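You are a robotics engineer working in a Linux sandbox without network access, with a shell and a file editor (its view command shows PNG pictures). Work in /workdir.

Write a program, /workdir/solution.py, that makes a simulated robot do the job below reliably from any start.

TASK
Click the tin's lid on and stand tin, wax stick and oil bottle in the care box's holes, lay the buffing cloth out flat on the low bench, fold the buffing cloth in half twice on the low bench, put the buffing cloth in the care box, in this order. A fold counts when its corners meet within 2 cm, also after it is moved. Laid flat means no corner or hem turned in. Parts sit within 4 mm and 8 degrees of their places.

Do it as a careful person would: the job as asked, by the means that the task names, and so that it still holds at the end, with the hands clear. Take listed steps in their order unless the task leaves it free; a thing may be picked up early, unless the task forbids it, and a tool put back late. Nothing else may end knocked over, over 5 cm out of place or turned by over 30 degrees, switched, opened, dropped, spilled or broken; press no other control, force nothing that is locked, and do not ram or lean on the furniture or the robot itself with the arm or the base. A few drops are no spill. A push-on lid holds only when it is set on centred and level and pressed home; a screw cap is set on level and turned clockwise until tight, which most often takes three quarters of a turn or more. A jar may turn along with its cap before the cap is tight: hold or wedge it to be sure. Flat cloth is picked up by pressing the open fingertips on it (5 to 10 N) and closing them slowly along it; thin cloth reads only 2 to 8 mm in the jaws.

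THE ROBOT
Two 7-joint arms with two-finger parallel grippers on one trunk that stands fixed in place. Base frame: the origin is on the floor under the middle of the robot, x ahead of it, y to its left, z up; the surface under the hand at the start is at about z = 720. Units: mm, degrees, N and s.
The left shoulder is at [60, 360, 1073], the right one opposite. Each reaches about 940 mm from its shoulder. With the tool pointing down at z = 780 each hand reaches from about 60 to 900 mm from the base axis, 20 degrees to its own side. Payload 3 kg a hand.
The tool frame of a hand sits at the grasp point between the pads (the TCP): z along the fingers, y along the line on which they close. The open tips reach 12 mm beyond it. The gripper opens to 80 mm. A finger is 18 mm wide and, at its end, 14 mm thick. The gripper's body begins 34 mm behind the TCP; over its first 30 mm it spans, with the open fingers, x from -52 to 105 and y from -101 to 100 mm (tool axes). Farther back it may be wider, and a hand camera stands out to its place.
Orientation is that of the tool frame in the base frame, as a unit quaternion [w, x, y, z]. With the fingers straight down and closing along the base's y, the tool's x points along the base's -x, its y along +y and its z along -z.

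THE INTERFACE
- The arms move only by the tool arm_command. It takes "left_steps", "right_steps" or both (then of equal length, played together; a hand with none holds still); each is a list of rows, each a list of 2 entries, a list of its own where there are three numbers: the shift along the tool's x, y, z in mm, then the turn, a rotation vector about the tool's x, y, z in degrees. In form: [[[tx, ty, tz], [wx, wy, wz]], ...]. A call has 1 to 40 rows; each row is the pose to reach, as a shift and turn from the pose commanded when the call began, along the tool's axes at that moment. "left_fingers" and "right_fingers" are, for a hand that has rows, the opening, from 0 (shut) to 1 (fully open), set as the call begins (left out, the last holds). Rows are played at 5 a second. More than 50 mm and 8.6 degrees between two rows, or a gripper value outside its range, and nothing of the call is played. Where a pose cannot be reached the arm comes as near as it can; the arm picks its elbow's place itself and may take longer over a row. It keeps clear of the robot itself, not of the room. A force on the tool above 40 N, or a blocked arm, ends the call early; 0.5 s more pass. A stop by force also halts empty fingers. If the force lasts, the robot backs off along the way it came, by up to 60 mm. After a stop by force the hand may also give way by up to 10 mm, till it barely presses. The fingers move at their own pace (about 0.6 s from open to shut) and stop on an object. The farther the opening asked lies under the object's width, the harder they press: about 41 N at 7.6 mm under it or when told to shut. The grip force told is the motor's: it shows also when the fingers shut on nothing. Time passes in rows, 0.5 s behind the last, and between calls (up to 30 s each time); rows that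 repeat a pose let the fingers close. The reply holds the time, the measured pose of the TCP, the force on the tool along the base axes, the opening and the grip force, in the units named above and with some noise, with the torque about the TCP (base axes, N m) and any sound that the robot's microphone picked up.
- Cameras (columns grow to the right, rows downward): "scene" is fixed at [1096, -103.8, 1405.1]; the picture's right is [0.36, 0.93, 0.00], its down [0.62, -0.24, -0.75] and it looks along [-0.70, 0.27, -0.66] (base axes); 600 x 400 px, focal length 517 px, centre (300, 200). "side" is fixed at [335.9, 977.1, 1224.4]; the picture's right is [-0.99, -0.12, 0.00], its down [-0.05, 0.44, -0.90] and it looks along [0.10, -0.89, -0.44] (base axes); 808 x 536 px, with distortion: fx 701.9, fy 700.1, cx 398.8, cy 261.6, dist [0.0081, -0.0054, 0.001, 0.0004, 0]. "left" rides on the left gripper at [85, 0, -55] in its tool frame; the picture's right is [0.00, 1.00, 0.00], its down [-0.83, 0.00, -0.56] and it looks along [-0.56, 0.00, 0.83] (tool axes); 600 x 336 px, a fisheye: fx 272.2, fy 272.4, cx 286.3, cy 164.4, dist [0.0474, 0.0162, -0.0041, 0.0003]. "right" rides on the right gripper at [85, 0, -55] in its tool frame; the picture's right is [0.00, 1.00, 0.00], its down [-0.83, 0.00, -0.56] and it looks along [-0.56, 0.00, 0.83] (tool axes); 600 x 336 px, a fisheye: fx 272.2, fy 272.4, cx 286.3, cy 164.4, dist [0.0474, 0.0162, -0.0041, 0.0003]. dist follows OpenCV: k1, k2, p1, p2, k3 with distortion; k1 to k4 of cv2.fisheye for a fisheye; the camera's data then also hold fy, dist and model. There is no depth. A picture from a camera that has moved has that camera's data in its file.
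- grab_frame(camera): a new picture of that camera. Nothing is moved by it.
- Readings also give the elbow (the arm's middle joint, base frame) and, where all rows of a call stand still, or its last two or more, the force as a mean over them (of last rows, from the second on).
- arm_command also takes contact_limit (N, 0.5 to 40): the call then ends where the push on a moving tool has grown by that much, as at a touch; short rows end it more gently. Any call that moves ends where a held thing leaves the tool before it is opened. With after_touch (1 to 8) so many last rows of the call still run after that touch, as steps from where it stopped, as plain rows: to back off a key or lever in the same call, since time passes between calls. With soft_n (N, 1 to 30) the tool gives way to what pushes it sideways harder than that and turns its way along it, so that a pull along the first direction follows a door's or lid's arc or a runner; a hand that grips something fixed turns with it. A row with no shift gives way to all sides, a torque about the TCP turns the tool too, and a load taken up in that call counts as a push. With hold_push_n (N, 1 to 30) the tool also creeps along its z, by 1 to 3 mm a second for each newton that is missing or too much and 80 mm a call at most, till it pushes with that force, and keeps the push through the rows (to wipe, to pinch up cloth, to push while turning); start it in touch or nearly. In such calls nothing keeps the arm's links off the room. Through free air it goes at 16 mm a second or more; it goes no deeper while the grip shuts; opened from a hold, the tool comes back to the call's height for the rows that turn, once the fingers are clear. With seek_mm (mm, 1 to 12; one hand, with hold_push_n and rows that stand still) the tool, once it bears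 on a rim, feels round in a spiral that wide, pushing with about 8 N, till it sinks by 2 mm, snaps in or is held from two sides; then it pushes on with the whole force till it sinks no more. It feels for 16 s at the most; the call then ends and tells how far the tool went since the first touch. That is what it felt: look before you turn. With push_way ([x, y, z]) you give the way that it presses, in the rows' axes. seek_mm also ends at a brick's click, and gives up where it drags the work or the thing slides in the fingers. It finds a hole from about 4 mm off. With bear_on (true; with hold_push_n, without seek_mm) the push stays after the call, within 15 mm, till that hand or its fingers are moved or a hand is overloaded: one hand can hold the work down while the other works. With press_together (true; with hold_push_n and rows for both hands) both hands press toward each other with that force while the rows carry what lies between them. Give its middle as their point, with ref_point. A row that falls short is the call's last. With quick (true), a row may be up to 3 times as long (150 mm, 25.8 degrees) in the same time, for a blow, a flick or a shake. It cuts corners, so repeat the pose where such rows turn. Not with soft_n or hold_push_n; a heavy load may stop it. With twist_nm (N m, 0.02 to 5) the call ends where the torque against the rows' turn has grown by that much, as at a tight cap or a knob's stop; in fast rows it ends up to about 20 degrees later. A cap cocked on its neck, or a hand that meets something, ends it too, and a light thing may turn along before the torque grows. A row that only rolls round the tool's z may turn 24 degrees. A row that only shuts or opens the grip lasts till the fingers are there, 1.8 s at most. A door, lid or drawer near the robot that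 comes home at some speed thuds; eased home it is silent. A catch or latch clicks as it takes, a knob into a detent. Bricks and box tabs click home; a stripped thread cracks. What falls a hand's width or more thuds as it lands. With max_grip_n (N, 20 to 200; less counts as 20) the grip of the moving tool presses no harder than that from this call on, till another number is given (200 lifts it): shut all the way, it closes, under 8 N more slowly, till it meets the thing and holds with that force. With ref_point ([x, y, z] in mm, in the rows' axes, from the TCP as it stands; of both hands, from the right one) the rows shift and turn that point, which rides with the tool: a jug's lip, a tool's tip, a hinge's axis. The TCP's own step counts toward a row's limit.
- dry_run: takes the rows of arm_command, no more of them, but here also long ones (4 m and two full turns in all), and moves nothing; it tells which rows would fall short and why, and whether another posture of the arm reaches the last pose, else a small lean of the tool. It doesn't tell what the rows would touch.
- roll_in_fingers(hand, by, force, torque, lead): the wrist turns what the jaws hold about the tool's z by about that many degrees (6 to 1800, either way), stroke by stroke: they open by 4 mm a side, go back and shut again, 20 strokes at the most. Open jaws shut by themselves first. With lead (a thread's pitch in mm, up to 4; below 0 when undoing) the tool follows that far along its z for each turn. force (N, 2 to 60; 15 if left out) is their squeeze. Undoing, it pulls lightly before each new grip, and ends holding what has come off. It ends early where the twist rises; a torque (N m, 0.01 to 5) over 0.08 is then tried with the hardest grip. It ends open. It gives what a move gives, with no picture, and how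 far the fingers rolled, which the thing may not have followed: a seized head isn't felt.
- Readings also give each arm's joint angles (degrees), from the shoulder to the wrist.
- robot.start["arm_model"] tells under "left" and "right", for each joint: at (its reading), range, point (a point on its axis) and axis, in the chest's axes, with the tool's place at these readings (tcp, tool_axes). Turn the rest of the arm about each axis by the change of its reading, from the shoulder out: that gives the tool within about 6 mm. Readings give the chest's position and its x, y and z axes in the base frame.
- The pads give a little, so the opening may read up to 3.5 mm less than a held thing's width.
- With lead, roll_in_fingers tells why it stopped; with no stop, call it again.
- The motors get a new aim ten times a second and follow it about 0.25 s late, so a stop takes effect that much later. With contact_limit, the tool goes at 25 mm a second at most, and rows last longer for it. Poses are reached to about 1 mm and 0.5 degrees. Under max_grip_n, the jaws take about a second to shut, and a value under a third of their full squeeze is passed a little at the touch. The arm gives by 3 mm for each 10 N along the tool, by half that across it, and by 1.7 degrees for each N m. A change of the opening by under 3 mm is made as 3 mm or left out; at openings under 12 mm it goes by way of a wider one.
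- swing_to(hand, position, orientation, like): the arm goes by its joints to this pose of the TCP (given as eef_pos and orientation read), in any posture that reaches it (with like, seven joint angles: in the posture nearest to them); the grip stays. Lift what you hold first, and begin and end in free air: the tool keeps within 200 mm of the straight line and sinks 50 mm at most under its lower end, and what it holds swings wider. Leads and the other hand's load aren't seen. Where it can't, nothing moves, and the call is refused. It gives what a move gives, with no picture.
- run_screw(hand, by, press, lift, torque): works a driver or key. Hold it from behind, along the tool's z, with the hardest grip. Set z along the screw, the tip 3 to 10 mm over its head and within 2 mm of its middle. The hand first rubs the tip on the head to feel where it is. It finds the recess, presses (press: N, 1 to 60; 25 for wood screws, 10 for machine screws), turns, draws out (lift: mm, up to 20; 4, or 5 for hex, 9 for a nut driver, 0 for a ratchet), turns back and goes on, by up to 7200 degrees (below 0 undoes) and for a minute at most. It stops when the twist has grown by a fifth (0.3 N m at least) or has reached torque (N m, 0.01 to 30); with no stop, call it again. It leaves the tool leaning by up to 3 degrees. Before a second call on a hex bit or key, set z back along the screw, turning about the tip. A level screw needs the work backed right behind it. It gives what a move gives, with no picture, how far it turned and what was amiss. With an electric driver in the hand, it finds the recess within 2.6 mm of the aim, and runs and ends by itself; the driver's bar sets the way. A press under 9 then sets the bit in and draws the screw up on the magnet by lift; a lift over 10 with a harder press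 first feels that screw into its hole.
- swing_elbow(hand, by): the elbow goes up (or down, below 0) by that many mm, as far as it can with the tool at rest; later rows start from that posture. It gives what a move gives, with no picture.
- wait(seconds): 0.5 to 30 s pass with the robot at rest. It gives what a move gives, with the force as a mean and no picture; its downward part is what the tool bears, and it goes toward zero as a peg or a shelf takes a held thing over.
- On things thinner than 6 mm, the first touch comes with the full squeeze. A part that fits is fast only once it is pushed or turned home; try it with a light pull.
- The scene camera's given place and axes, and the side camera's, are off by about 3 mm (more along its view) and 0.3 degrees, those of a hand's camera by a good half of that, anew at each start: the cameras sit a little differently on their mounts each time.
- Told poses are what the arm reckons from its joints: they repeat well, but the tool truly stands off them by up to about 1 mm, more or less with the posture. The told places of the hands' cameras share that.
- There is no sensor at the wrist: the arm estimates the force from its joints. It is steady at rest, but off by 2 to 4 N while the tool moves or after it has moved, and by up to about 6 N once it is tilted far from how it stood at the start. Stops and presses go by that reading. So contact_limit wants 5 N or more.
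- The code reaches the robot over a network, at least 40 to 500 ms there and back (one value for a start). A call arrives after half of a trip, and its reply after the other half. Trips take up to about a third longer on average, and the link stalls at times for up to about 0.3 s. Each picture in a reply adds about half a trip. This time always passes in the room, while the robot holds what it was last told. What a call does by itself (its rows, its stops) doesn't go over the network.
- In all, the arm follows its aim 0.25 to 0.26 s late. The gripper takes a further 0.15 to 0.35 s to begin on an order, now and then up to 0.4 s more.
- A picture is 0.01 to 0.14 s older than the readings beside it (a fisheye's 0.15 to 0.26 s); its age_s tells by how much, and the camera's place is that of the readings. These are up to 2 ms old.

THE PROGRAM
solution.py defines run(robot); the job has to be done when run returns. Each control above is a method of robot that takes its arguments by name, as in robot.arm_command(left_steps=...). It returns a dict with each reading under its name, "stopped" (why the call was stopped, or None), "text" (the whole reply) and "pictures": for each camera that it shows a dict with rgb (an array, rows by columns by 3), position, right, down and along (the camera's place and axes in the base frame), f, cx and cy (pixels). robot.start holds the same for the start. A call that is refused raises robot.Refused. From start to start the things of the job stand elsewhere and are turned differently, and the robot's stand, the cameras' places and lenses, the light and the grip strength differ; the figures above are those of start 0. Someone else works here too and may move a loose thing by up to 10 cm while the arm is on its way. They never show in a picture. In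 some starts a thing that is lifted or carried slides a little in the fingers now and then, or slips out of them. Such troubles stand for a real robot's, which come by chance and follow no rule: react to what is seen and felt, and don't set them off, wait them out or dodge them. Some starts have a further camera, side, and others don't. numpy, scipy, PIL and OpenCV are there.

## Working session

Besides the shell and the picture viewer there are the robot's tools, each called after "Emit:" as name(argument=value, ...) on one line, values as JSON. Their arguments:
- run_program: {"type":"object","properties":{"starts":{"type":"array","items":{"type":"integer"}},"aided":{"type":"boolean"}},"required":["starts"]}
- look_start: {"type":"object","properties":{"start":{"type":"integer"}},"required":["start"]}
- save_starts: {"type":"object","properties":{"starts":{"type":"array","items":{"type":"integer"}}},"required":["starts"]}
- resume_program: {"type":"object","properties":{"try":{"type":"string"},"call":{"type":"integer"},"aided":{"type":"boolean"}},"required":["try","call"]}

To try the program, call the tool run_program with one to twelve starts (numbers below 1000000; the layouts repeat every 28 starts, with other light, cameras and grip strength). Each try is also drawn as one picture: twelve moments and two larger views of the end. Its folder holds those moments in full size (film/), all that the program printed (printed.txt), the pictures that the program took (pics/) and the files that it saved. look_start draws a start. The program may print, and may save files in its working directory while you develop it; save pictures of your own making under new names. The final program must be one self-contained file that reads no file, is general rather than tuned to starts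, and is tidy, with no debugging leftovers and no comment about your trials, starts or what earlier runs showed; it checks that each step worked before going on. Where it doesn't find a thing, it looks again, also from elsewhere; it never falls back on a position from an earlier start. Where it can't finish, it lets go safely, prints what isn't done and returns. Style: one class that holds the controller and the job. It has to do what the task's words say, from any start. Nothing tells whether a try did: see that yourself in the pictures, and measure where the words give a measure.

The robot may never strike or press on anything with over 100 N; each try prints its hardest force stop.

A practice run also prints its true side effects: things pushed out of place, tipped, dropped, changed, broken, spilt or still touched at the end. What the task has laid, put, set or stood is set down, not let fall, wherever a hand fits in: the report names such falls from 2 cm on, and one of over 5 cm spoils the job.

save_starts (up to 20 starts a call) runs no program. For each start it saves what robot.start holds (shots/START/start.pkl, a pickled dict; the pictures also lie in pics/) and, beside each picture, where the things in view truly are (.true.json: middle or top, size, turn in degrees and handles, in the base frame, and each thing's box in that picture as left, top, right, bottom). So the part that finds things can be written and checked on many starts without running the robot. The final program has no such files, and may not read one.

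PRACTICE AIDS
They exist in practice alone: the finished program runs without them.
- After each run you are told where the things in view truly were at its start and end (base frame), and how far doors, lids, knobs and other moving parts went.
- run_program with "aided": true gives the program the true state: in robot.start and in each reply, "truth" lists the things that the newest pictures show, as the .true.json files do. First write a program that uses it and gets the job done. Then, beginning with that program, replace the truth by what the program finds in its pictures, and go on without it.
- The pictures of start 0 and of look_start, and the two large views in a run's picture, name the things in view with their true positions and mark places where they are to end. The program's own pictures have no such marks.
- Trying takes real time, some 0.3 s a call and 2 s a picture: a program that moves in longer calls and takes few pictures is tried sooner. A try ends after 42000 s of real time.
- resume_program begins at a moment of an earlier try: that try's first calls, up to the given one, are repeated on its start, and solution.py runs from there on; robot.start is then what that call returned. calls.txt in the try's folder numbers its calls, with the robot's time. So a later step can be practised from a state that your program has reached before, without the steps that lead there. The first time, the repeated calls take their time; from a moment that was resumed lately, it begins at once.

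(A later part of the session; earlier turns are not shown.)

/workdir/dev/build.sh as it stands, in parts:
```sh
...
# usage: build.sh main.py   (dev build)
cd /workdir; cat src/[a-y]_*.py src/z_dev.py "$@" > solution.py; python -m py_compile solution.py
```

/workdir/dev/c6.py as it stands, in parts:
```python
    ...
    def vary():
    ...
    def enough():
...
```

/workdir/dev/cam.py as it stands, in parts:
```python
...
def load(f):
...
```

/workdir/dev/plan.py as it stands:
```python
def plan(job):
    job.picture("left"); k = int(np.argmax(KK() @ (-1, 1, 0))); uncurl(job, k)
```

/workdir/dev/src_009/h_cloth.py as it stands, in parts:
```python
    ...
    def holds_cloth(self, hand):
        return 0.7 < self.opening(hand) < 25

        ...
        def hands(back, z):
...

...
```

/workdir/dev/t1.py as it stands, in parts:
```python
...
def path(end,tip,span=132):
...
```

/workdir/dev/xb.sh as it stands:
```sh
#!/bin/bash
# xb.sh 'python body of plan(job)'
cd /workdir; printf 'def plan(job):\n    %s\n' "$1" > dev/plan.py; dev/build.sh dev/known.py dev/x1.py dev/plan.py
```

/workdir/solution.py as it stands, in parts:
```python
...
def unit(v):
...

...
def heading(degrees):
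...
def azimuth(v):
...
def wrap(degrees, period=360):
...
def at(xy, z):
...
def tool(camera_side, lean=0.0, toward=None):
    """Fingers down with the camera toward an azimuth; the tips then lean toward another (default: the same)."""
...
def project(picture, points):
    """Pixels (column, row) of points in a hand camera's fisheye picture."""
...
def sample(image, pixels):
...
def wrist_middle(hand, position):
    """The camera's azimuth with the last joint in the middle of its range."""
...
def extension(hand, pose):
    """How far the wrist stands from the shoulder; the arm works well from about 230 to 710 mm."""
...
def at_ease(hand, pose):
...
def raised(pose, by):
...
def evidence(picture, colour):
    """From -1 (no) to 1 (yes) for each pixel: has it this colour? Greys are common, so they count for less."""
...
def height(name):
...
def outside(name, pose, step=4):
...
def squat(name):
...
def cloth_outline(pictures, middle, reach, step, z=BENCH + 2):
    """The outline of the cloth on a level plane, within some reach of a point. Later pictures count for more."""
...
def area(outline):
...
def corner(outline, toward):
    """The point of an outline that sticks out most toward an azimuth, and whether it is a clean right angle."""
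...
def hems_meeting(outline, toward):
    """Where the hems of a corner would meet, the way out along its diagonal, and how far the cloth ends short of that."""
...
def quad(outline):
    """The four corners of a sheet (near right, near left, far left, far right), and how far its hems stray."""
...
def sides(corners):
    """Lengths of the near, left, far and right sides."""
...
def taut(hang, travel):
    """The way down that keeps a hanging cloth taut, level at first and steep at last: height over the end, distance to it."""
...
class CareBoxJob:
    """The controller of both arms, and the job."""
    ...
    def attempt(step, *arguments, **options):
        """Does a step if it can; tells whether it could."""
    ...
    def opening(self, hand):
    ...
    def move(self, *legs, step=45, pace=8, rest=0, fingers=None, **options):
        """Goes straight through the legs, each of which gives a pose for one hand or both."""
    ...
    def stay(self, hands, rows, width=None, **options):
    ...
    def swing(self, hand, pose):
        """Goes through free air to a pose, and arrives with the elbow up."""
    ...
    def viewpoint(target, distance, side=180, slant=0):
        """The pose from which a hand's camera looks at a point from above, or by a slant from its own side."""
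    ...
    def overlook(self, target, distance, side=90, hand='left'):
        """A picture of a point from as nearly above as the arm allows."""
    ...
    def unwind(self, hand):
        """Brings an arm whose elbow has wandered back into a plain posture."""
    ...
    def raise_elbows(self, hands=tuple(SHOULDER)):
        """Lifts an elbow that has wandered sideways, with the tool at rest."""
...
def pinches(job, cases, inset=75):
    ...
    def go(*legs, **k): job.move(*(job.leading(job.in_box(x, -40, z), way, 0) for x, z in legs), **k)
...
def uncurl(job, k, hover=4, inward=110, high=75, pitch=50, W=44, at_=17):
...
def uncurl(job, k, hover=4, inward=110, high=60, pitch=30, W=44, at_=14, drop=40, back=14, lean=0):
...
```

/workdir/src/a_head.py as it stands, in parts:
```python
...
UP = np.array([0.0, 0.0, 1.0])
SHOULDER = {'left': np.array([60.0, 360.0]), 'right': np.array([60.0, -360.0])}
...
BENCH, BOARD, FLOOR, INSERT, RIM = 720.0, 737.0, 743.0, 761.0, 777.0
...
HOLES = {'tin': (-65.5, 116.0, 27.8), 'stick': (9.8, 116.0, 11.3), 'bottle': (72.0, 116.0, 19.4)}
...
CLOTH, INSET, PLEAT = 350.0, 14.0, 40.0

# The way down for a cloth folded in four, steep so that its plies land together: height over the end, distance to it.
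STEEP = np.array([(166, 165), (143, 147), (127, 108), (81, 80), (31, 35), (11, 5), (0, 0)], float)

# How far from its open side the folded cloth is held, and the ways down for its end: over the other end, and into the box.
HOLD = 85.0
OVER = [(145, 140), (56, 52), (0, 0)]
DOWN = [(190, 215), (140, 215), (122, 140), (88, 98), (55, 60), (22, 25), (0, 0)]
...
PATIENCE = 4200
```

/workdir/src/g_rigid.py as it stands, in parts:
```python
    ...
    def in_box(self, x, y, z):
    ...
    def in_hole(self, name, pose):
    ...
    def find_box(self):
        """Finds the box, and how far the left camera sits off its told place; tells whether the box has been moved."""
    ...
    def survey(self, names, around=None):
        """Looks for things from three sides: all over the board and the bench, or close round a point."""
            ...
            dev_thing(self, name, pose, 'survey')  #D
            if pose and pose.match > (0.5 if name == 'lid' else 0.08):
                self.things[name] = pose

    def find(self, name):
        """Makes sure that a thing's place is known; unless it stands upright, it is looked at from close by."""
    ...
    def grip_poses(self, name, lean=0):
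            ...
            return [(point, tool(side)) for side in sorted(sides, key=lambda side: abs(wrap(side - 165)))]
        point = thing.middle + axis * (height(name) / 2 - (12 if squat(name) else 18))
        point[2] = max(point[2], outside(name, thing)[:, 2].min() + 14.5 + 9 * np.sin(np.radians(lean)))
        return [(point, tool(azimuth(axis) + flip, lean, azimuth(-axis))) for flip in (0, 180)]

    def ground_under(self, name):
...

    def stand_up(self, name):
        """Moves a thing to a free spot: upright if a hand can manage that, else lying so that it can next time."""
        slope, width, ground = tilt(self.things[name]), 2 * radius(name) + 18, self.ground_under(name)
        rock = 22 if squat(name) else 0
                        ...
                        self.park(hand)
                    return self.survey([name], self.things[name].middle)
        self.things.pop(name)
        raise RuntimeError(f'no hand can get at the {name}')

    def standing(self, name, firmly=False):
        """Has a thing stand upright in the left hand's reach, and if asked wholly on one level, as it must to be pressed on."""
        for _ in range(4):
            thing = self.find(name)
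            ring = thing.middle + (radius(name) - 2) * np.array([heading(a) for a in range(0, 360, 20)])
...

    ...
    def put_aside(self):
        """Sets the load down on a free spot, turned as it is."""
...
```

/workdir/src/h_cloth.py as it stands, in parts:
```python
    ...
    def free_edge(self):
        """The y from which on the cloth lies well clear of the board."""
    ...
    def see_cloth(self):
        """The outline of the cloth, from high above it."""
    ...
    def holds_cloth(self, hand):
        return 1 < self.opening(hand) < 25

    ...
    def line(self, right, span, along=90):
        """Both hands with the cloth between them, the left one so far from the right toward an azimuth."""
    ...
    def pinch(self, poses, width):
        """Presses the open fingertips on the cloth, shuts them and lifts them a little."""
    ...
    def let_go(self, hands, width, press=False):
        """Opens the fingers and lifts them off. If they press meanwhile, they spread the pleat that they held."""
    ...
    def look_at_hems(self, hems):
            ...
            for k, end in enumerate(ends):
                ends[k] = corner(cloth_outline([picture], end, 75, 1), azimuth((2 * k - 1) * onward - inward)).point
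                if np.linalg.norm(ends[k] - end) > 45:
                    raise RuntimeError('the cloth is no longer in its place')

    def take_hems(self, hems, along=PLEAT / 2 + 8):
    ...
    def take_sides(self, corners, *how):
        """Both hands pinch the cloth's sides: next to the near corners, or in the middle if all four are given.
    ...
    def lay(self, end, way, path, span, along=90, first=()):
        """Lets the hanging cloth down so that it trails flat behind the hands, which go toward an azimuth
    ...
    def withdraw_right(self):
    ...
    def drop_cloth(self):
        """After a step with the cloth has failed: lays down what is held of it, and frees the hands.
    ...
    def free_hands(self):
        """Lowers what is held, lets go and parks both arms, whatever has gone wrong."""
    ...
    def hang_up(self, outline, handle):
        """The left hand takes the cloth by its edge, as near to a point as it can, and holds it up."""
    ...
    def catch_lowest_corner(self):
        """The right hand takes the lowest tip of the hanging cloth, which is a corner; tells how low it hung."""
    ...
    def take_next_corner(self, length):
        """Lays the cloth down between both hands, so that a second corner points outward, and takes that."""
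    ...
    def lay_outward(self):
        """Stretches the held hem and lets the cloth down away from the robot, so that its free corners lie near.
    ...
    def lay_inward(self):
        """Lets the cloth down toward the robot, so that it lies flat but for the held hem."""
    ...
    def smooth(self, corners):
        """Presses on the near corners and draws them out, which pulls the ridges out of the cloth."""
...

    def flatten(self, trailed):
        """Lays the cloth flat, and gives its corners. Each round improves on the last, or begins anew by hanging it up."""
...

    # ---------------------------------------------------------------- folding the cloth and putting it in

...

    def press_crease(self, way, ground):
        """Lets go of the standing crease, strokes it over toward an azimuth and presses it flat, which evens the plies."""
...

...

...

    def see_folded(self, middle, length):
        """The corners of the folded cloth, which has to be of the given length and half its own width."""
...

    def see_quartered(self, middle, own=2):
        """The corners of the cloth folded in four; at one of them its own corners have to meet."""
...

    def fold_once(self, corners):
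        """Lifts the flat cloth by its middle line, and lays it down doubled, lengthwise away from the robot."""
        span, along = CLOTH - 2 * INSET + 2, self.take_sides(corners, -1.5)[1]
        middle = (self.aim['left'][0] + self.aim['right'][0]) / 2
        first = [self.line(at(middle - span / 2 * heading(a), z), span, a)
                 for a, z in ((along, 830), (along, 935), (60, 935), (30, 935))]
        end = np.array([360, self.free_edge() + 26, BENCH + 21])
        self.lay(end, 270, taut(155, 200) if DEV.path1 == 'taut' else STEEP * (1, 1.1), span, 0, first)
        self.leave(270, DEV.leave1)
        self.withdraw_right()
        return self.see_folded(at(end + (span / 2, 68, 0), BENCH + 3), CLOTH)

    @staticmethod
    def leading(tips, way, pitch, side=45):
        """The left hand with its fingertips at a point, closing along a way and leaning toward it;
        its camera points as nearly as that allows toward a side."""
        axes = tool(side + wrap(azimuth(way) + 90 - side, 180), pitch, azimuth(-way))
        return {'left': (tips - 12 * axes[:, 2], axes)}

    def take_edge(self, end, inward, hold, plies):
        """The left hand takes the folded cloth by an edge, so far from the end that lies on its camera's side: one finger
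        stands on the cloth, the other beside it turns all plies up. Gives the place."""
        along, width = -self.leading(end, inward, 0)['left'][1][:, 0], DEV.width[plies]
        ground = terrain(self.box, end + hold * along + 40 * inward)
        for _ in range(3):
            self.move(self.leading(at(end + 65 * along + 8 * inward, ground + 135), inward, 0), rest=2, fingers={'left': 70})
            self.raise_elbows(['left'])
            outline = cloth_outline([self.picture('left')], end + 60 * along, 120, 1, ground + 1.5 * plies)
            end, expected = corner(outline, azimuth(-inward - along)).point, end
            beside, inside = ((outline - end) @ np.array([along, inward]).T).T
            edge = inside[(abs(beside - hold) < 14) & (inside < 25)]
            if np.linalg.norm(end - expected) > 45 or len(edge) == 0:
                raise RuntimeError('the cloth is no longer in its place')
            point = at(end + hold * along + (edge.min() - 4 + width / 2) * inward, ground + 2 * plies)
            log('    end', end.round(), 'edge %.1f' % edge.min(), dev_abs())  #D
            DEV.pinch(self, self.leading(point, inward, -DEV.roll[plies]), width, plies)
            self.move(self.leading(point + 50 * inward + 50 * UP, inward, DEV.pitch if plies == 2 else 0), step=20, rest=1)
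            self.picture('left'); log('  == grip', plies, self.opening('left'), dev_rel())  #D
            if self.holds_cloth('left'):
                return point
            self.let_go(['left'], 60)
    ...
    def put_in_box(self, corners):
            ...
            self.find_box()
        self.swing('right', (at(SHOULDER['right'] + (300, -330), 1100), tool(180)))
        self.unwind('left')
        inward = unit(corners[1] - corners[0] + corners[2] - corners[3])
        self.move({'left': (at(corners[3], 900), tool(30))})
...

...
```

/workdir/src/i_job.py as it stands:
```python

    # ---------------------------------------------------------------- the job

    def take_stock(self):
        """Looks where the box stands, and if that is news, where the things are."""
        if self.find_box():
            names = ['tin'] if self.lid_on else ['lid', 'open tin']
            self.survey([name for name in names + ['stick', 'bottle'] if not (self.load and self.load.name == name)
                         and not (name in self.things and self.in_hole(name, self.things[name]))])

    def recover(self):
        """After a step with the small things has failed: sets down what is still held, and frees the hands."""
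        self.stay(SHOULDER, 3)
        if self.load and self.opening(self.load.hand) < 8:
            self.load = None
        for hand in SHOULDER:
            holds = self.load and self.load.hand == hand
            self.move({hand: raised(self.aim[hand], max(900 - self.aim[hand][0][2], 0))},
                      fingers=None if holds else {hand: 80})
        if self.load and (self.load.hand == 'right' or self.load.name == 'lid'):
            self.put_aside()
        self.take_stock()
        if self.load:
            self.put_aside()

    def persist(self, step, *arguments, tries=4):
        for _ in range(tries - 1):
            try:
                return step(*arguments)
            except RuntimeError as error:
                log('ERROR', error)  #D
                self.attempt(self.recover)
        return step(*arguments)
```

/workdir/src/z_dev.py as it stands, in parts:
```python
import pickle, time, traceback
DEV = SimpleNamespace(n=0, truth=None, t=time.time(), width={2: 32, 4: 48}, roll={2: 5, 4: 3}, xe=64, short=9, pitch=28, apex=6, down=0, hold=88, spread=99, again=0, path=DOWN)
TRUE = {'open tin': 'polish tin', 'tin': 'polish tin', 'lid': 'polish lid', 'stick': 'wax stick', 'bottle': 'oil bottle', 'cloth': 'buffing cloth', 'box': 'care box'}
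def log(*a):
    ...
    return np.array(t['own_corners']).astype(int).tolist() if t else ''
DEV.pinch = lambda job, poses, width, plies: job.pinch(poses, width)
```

```bash
cd /workdir; python - <<'EOF'
def edit(p, *pairs):
    s=open(p).read()
    for a,b in pairs:
        assert s.count(a)==1,(p,a[:60],s.count(a)); s=s.replace(a,b)
    open(p,'w').write(s)
def between(p,a,b,new):
    s=open(p).read(); i=s.index(a); j=s.index(b,i) if b else len(s); open(p,'w').write(s[:i]+new+s[j:])
edit('src/g_rigid.py',
 ("(0.5 if name == 'lid' else 0.08):","{'lid': 0.5, 'bottle': 0.03}.get(name, 0.08):"),
 ("""        point = thing.middle + axis * (height(name) / 2 - (12 if squat(name) else 18))
        point[2] = max(point[2], outside(name, thing)[:, 2].min() + 14.5 + 9 * np.sin(np.radians(lean)))
        return [(point, tool(azimuth(axis) + flip, lean, azimuth(-axis))) for flip in (0, 180)]
""","""        lowest = outside(name, thing)[:, 2].min() + 14.5 + 9 * np.sin(np.radians(lean))
        highest = height(name) - 12 if squat(name) else min(height(name) - 18, 54)
        points = [thing.middle + axis * (up - height(name) / 2) for up in (highest, highest - 14, 16)]
        return [(at(point, max(point[2], lowest)), tool(azimuth(axis) + flip, lean, azimuth(-axis)))
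                for point in points[:1 if squat(name) else 3] for flip in (0, 180)]
"""),
 ('''    def stand_up(self, name):
        """Moves a thing to a free spot: upright if a hand can manage that, else lying so that it can next time."""
''','''    def stand_up(self, name, make_room=True):
        """Moves a thing to a free spot: upright if a hand can manage that, else lying so that it can next time.
        If no hand gets at it, its neighbour is moved instead."""
'''),
 ("""                    return self.survey([name], self.things[name].middle)
""","""                    return self.survey([name], self.things[name].middle)
        for other, pose in self.things.items():
            if make_room and not self.in_hole(other, pose) and 0 < np.linalg.norm(pose.middle - self.things[name].middle) < 130:
                return self.stand_up(other, False)
"""),
 ("""        for _ in range(4):
            thing = self.find(name)""","""        for _ in range(5):
            thing = self.find(name)"""))
open('src/i_job.py','w').write('''
    # ---------------------------------------------------------------- the job

    def take_stock(self):
        """Looks where the box stands, and if that is news, where the things are."""
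        names = [name for name in (['tin'] if self.lid_on else ['lid', 'open tin']) + ['stick', 'bottle']
                 if not (self.load and self.load.name == name)]
        if self.find_box():
            self.survey([name for name in names if not (name in self.things and self.in_hole(name, self.things[name]))])
        for name in names:
            if name not in self.things:
                self.attempt(self.find, name)

    def recover(self):
        """After a step with the small things has failed: sets down what is still held, and frees the hands."""
        self.stay(SHOULDER, 3)
        if self.load and self.opening(self.load.hand) < 8:
            self.load = None
        for hand in SHOULDER:
            if not (self.load and self.load.hand == hand) and self.opening(hand) < 70:
                self.attempt(self.stay, [hand], 3, self.opening(hand) + 10)
            self.move({hand: raised(self.aim[hand], max(900 - self.aim[hand][0][2], 0))})
        if self.load and (self.load.hand == 'right' or self.load.name == 'lid'):
            self.put_aside()
        self.take_stock()
        if self.load:
            self.put_aside()

    def persist(self, step, *arguments, tries=5):
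        for _ in range(tries - 1):
            try:
                return step(*arguments)
            except RuntimeError as error:
                log('ERROR', error)  #D
                self.attempt(self.recover)
        return step(*arguments)

    def do(self):
        """Does the steps in their order, and tells what is left undone."""
        steps = [('finding the care box', self.persist, self.take_stock),
                 ('clicking the lid on the tin', self.persist, self.close_tin),
                 *((f'standing the {name} in its hole', self.persist, self.stow, name) for name in HOLES),
                 ('laying the cloth flat, folding it twice and putting it in the box', self.pack_cloth)]
        for k, (_, step, *arguments) in enumerate(steps):
            try:
                step(*arguments)
            except RuntimeError as error:
                print(f'Stopped, because {error}. Not done:', '; '.join(name for name, *_ in steps[k:]))
                if self.load:
                    self.attempt(self.put_aside)
                break
        self.free_hands()
''')
H='src/h_cloth.py'
edit(H,
 ("return 1 < self.opening(hand) < 25","return 0.7 < self.opening(hand) < 25"),
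 ("""                ends[k] = corner(cloth_outline([picture], end, 75, 1), azimuth((2 * k - 1) * onward - inward)).point
                if np.linalg.norm(ends[k] - end) > 45:
                    raise RuntimeError('the cloth is no longer in its place')
""","""                seen = corner(cloth_outline([picture], end, 75, 1), azimuth((2 * k - 1) * onward - inward))
                off = np.linalg.norm(seen.point - end)
                if off > 45:
                    raise RuntimeError('the cloth is no longer in its place')
                if seen.clean or off > 20:
                    ends[k] = seen.point
"""))
between(H,"    def flatten(self, trailed):","    # ---------------------------------------------------------------- folding",'''    def uncurl(self, tip):
        """Takes a corner that curls up by its faces, bends it back and lets it fall flat. Tells whether it was caught,
        which it is not if it curls under."""
        crease = at(tip.point - (max(tip.short, 10) + 3) * tip.out, BENCH)

        def pose(inside, high, pitch=0):
            return self.leading(crease - inside * tip.out + high * UP, tip.out, pitch, wrist_middle('left', crease))
        self.move(pose(0, 50), pose(0, 4), step=20, rest=1, fingers={'left': np.clip(2 * tip.short + 24, 44, 80)})
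        self.stay(['left'], 3, 0)
        caught = self.holds_cloth('left')
        log('    uncurl', self.opening('left'))  #D
        if caught:
            self.move(pose(20, 50), pose(110, 60, 30), pose(110, 60, 30), pose(35, 60), pose(14, 40), step=18, rest=1)
        self.let_go(['left'], 70 if caught else 30)
        return caught

    def tidy_corner(self, point, toward):
        """Looks at a corner from close above, and uncurls it if it ends short. Gives it, if its hems are straight."""
        for again in (True, True, False):
            picture = self.overlook(point - 10 * heading(toward), 260, 45 if point[0] > 600 else 90)
            tip = hems_meeting(cloth_outline([picture], point, 150, 1), toward)
            log('    tidy', point[:2].round(), tip and 'short %.1f' % tip.short, tip and dev_corner(tip))  #D
            if not (again and tip and SHARP < tip.short < 30 and self.uncurl(tip)):
                return tip

    def begin_anew(self, outline, done, trailed):
        """Hangs the cloth up, finds two neighbouring corners and lays it out by them."""
        corners, stray = quad(outline)
        right, left = corner(outline, 225), corner(outline, 135)
        if area(outline) < 0.35 * CLOTH ** 2 and sides(corners).min() > 140 and stray < 22:
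            handle = corners[2] + 110 * unit(corners[3] - corners[2])
        elif trailed:
            handle = corner(outline, 0).point - (100, 0, 0)
        elif done:
            near = 140 * unit(left.point - right.point)
            handle = left.point - near if left.clean else right.point + near
        else:
            handle = outline.mean(0)
        self.hang_up(outline, handle)
        self.take_next_corner(self.catch_lowest_corner())
        self.lay_outward()

    def lay_again(self, outline, done):
        """Takes the cloth by its near corners, if they show, and lays it inward if they are the cloth's own, else outward.
        Either turns up corners that were curled under. Gives the way, or None."""
        ends = [corner(outline, 225), corner(outline, 135)]
        near = ends[1].point - ends[0].point
        outs = next((k for k, step in enumerate(done[::-1]) if step != 'out'), len(done))
        if not (area(outline) > CLOTH ** 2 / 2 and abs(azimuth(near) - 90) < 25 and 235 < np.linalg.norm(near) < 375):
            return None
        short = [0, 0]
        for k, end in enumerate(ends):
            if not end.clean:
                tip = np.linalg.norm(near) > 300 and self.tidy_corner(end.point, azimuth(near) + 135 - 90 * k)
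                short[k] = tip.short if tip else np.inf
                ends[k] = tip if short[k] < 20 else end
        points = [end.point for end in ends]
        if outs and max(short) < (8 if outs == 1 else 20) and 334 < np.linalg.norm(points[1] - points[0]) < 366:
            self.take_sides(points)
            self.lay_inward()
            return 'in'
        if outs < 3 and done.count('in') < 6:
            self.take_sides(points, 44 if 8 < max(short) < 20 else 28)
            self.lay_outward()
            return 'out'
        return None

    def flatten(self, trailed):
        """Lays the cloth flat, and gives its corners. Each round improves on the last, or begins anew."""
        done = []
        while self.reading['clock'] < PATIENCE:
            outline = self.see_cloth()
            corners, stray = quad(outline)
            shortest, last = sides(corners).min(), ''.join(done[-1:])
            log('  sheet area %.2f' % (area(outline) / CLOTH ** 2), sides(corners).round(), 'stray %.0f' % stray, done[-1:], dev_cloth())  #D
            if last == 'sharp' and shortest > 338 and stray < 9:
                return corners
            DEV.enough()  #D
            try:
                if last in ('', 'in') and 290 < shortest < 344 and stray < 30:
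                    self.smooth(corners)
                    step = 'smooth'
                elif last in ('', 'in', 'smooth') and shortest > 315 and stray < 30:
                    tips = [self.tidy_corner(point, azimuth(point - corners.mean(0))) for point in corners]
                    step = 'sharp' if all(tip and tip.short < SHARP + 1 + done.count('in') for tip in tips) else 'blunt'
                else:
                    step = self.lay_again(outline, done)
                if step is None:
                    before, done = done, []
                    self.begin_anew(outline, before, trailed)
                done.append(step or 'out')
                if step not in ('sharp', 'blunt'):
                    self.withdraw_right()
            except RuntimeError as error:
                log('ERROR', error)  #D
                trailed = self.drop_cloth()
                done = [] if trailed else done + done[-1:]
            else:
                trailed = False
        raise RuntimeError('the cloth does not come to lie flat')

''')
between(H,"    def press_crease(","    def see_folded(","")
between(H,"    def fold_once(",None,'''    def fold_once(self, corners):
        """Lifts the flat cloth by its middle line, and lays it down doubled, lengthwise away from the robot.
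        The lower ply is left a little wider, so that a finger meets it first."""
        span, along = CLOTH - 2 * INSET + 2, self.take_sides(corners, DEV.bias)[1]
        middle = (self.aim['left'][0] + self.aim['right'][0]) / 2
        first = [self.line(at(middle - span / 2 * heading(a), z), span, a)
                 for a, z in ((along, 830), (along, 935), (60, 935), (30, 935))]
        end = np.array([360, self.free_edge() + 26, BENCH + 21])
        self.lay(end, 270, taut(155, 200), span, 0, first)
        self.tip_over(270)
        self.withdraw_right()
        return self.see_folded(at(end + (span / 2, 68, 0), BENCH + 3), CLOTH)

    @staticmethod
    def leading(tips, way, pitch, side=135):
        """The left hand with its fingertips at a point, closing along a way and leaning toward it;
        its camera points as nearly as that allows toward a side."""
        axes = tool(side + wrap(azimuth(way) + 90 - side, 180), pitch, azimuth(-way))
        return {'left': (tips - 12 * axes[:, 2], axes)}

    def take_edge(self, end, inward, hold, plies):
        """The left hand takes the folded cloth by an edge, so far from the end that lies on its camera's side: one finger
        stands on the cloth, the other beside it turns all plies up. If one stays behind, it lays the others back.
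        Gives the place."""
        along = -self.leading(end, inward, 0)['left'][1][:, 0]
        for width, beside, roll in DEV.pinches[plies]:
            self.move(self.leading(at(end + 65 * along + 8 * inward, BENCH + 135), inward, 0), rest=2, fingers={'left': 70})
            self.raise_elbows(['left'])
            outline = cloth_outline([self.picture('left')], end + 60 * along, 120, 1, BENCH + 1.5 * plies)
            end, expected = corner(outline, azimuth(-inward - along)).point, end
            onward, inside = ((outline - end) @ np.array([along, inward]).T).T
            edge = inside[(abs(onward - hold) < 14) & (inside < 25)]
            if np.linalg.norm(end - expected) > 45 or len(edge) == 0:
                raise RuntimeError('the cloth is no longer in its place')
            edge = at(end + hold * along + edge.min() * inward, BENCH + 2 * plies)
            point = edge + (width / 2 - beside) * inward
            log('    end', end.round(), 'edge', edge.round(), (width, beside, roll), dev_abs())  #D
            self.pinch(self.leading(point, inward, -roll), width)
            lifted = self.leading(point + 20 * inward + 28 * UP, inward, 0)
            self.move(lifted, self.leading(point + 65 * inward + 65 * UP, inward, 28 * (plies == 2)), step=20, rest=2)
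            picture = self.picture('left')
            behind = np.array([edge + 11 * inward + aside * along for aside in range(-30, 31, 3)])
            left_behind = sample(evidence(picture, 'cloth'), project(picture, behind[None])).mean()
            log('  == grip', plies, self.opening('left'), 'left behind %.2f' % left_behind, dev_rel())  #D
            if self.holds_cloth('left') and left_behind < 0:
                return point
            self.move(lifted, self.leading(point + 4 * UP, inward, 0), step=15)
            self.let_go(['left'], 60)
        raise RuntimeError('the cloth cannot be taken by all its plies')

    def lay_edge(self, end, way, path):
        """The left hand lets the held edge down along a path, and lets go."""
        self.move(*(self.leading(end + above * UP - before * way, way, 0) for above, before in path), step=20, rest=1)
        if not self.holds_cloth('left'):
            raise RuntimeError('the cloth has slipped out')
        self.picture('left'); log('  == over', dev_rel())  #D
        self.let_go(['left'], 36)

    def fold_again(self, corners):
        """Carries the near end of the halved cloth over, and lays it on the far one."""
        way = unit(corners[2] - corners[1] + corners[3] - corners[0])
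        far = corner(cloth_outline([self.overlook(corners[2], 200)], corners[2], 90, 0.5), azimuth(way) + 45).point
        log('    far', far.round(), corners[2].round(), dev_abs())  #D
        start = self.take_edge(corners[1], way, HOLD, 2)
        self.move(self.leading(start + 160 * way + 155 * UP, way, 6), step=20)
        end = at(far - 9 * way + (HOLD - 3) * np.cross(way, UP), BENCH + 14)
        self.lay_edge(end, way, OVER)
        return self.see_quartered(at(end - 78 * way, BENCH + 4), 2)

    def put_in_box(self, corners):
        """Takes the folded cloth by its open side, and draws it in over the near wall of the box, which keeps it flat."""
        self.swing('right', (at(SHOULDER['right'] + (300, -330), 1100), tool(180)))
        inward = unit(corners[0] - corners[1] + corners[3] - corners[2])
        self.move({'left': (at(corners[1], 900), tool(180))})
        start = self.take_edge(corners[1], inward, sides(corners)[1] - DEV.hold, 4) + 130 * inward
        way, end = self.box.axes[:, 0], self.in_box(64, -40 + DEV.hold - 87, FLOOR + 14)
        self.move(self.leading(start + 170 * UP, inward, 0), self.leading(at(start, 1050), inward, 0),
                  self.leading(at(end - DOWN[0][1] * way, 1050), way, 0), step=35, rest=2)
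        self.raise_elbows(['left'])
        self.picture('left'); log('  == hanging', dev_rel())  #D
        self.lay_edge(end, way, DOWN)
        return self.see_quartered(self.in_box(0, -40, FLOOR + 4), 3)

    def pack_cloth(self):
        """Lays the cloth flat, folds it twice and puts it in; begins anew if one of these did not come out right."""
        trailed = False
        DEV.cloth = 1  #D
        while True:
            try:
                corners = self.flatten(trailed)
                log('  == flat'); DEV.vary()  #D
                corners = self.fold_again(self.fold_once(corners))
                self.find_box()
                return self.put_in_box(corners)
            except RuntimeError as error:
                log('ERROR', error)  #D
                DEV.enough()  #D
                trailed = self.drop_cloth()
                if self.reading['clock'] > PATIENCE:
                    raise
''')
edit(H,("def see_quartered(self, middle, own=2):","def see_quartered(self, middle, own):"),
 ("        self.swing('right', (at(SHOULDER['right'] + (300, -330), 1100), tool(180)))\n        inward","        self.swing('right', (at(SHOULDER['right'] + (300, -330), 1100), tool(180)))\n        self.unwind('left')\n        inward"))
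between('src/a_head.py',"# The way down for a cloth folded in four","# How far from its open side","# A corner of the cloth is sharp if it ends no farther than this from where its hems meet.\nSHARP = 5.5\n\n")
edit('src/a_head.py',("HOLD = 85.0","HOLD = 88.0"))
edit('src/z_dev.py',("width={2: 32, 4: 48}, roll={2: 5, 4: 3}, xe=64, short=9, pitch=28, apex=6, down=0, hold=88, spread=99, again=0, path=DOWN)",
 "pinches={2: [(32, 4, 5), (40, 4, 4), (36, 2, 3)], 4: [(48, 4, 3), (56, 1, 3), (40, 4, 5), (62, -8, 1)]}, bias=-6.5, hold=84, spread=99, enough=lambda: 0, vary=lambda: 0)"),
 ("DEV.pinch = lambda job, poses, width, plies: job.pinch(poses, width)\n","""def dev_corner(tip):
    t = true('cloth')
    if not t: return ''
    K = np.array(t['own_corners'], float); k = np.argmin(np.linalg.norm(K - tip.point, axis=1))
    return 'TRUE K%d short %.0f z %.0f' % (k, (tip.point - K[k]) @ tip.out, K[k, 2] - 720)
"""))
EOF
cat > dev/t_reach.py <<'EOF'
import sys; sys.path.insert(0,'/workdir')
import solution as S, numpy as np
for p in [(770,110),(770,470),(410,110),(410,470),(330,330),(330,680),(690,330),(690,680),(440,450)]:
    r=[]
    for side in (45,90,135):
        ps=[S.CareBoxJob.viewpoint(S.at(p,722),260,side,s) for s in range(0,60,5)]
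        k=next((i for i,q in enumerate(ps) if S.extension('left',q)<680),11); r.append((side,5*k,round(S.extension('left',ps[k])),bool(S.at_ease('left',ps[k]))))
    print(p,r)
EOF
dev/xb.sh 'pass'; python dev/t_reach.py
```

```text
(770, 110) [(45, 0, 613, True), (90, 20, 676, True), (135, 25, 664, True)]
(770, 470) [(45, 0, 522, True), (90, 0, 624, True), (135, 15, 671, True)]
(410, 110) [(45, 0, 345, True), (90, 0, 456, True), (135, 0, 511, True)]
(410, 470) [(45, 0, 166, False), (90, 0, 265, True), (135, 0, 379, True)]
(330, 330) [(45, 0, 126, False), (90, 0, 244, True), (135, 0, 330, True)]
(330, 680) [(45, 0, 201, False), (90, 0, 235, True), (135, 0, 347, True)]
(690, 330) [(45, 0, 456, True), (90, 0, 570, True), (135, 0, 675, True)]
(690, 680) [(45, 0, 490, True), (90, 0, 565, True), (135, 5, 669, True)]
(440, 450) [(45, 0, 194, False), (90, 0, 298, True), (135, 0, 410, True)]
```

```bash
cd /workdir; ls; ls src dev; wc -l src/*; cat dev/build.sh dev/xb.sh dev/xr.sh
```

```text
__pycache__
dev
pics
runs
shots
solution.py
src
src_bak_014
src_bak_015
src_bak_020
src_bak_021
src_bak_022
src_bak_039
src_bak_054
start0
dev:
apex.py
base0.py
base1.py
boxtrack.py
build.sh
c1.py
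c2.py
c3.py
c4.py
c5.py
c6.py
calib.py
calib2.py
cam.py
ck.py
crop.py
cz.py
d_see_old.py
e1.py
e2.py
e3.py
e4.py
e5.py
e6.py
e7.py
e8.py
e9.py
f1.txt
f1stat.py
f2.txt
f3.py
fake.py
fake2.py
fake3.py
firstout.py
gather.py
grips.py
hang.py
k2.py
k3.py
k4.py
kin.py
known.py
lib.py
m.png
m1.png
main.py
mont.py
ov.py
pin.py
plan.py
presses.py
r1.py
rawm.py
scene_0.png
scene_1.png
scene_2.png
seq.py
sheets.py
show.py
sol021.py
spot_old.txt
src_009
state.py
story.sh
summ.py
t1.py
t2.py
t3.py
t4.py
t_conf.py
t_load.py
t_reach.py
t_spot.py
t_wax.py
tangle.py
tmp
tmp2
touch.py
train.py
v1.py
v2.py
v3.py
v4.py
v5.py
w1.py
w2.py
x1.py
xb.sh
xr.sh
xv.py

src:
a_head.py
b_colours.py
c_geom.py
c_geom2.py
d_see.py
e_sheet.py
f_ctl.py
g_rigid.py
h_cloth.py
i_job.py
z_dev.py
   54 src/a_head.py
    4 src/b_colours.py
   56 src/c_geom.py
   54 src/c_geom2.py
  249 src/d_see.py
   97 src/e_sheet.py
  173 src/f_ctl.py
  346 src/g_rigid.py
  550 src/h_cloth.py
   52 src/i_job.py
   55 src/z_dev.py
 1690 total
#!/bin/bash
# usage: build.sh main.py   (dev build)
cd /workdir; cat src/[a-y]_*.py src/z_dev.py "$@" > solution.py; python -m py_compile solution.py
#!/bin/bash
# xb.sh 'python body of plan(job)'
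cd /workdir; printf 'def plan(job):\n    %s\n' "$1" > dev/plan.py; dev/build.sh dev/known.py dev/x1.py dev/plan.py
#!/bin/bash
cd /workdir; for d in $(ls -d runs/* | tail -${1:-1}); do echo $d; grep -E -A${2:-0} "  == |FATAL|ERROR" $d/log.txt | grep -v '^--' | sed -e 's/TRUE spread//' -e 's/  == //' | cut -c1-150; done
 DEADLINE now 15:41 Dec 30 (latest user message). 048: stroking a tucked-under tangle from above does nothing
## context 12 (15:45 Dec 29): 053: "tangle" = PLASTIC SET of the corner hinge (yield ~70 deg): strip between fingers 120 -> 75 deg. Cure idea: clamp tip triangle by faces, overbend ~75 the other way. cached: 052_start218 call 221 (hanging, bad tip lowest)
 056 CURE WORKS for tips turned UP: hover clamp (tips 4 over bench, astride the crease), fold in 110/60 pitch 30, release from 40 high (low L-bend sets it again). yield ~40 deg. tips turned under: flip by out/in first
```

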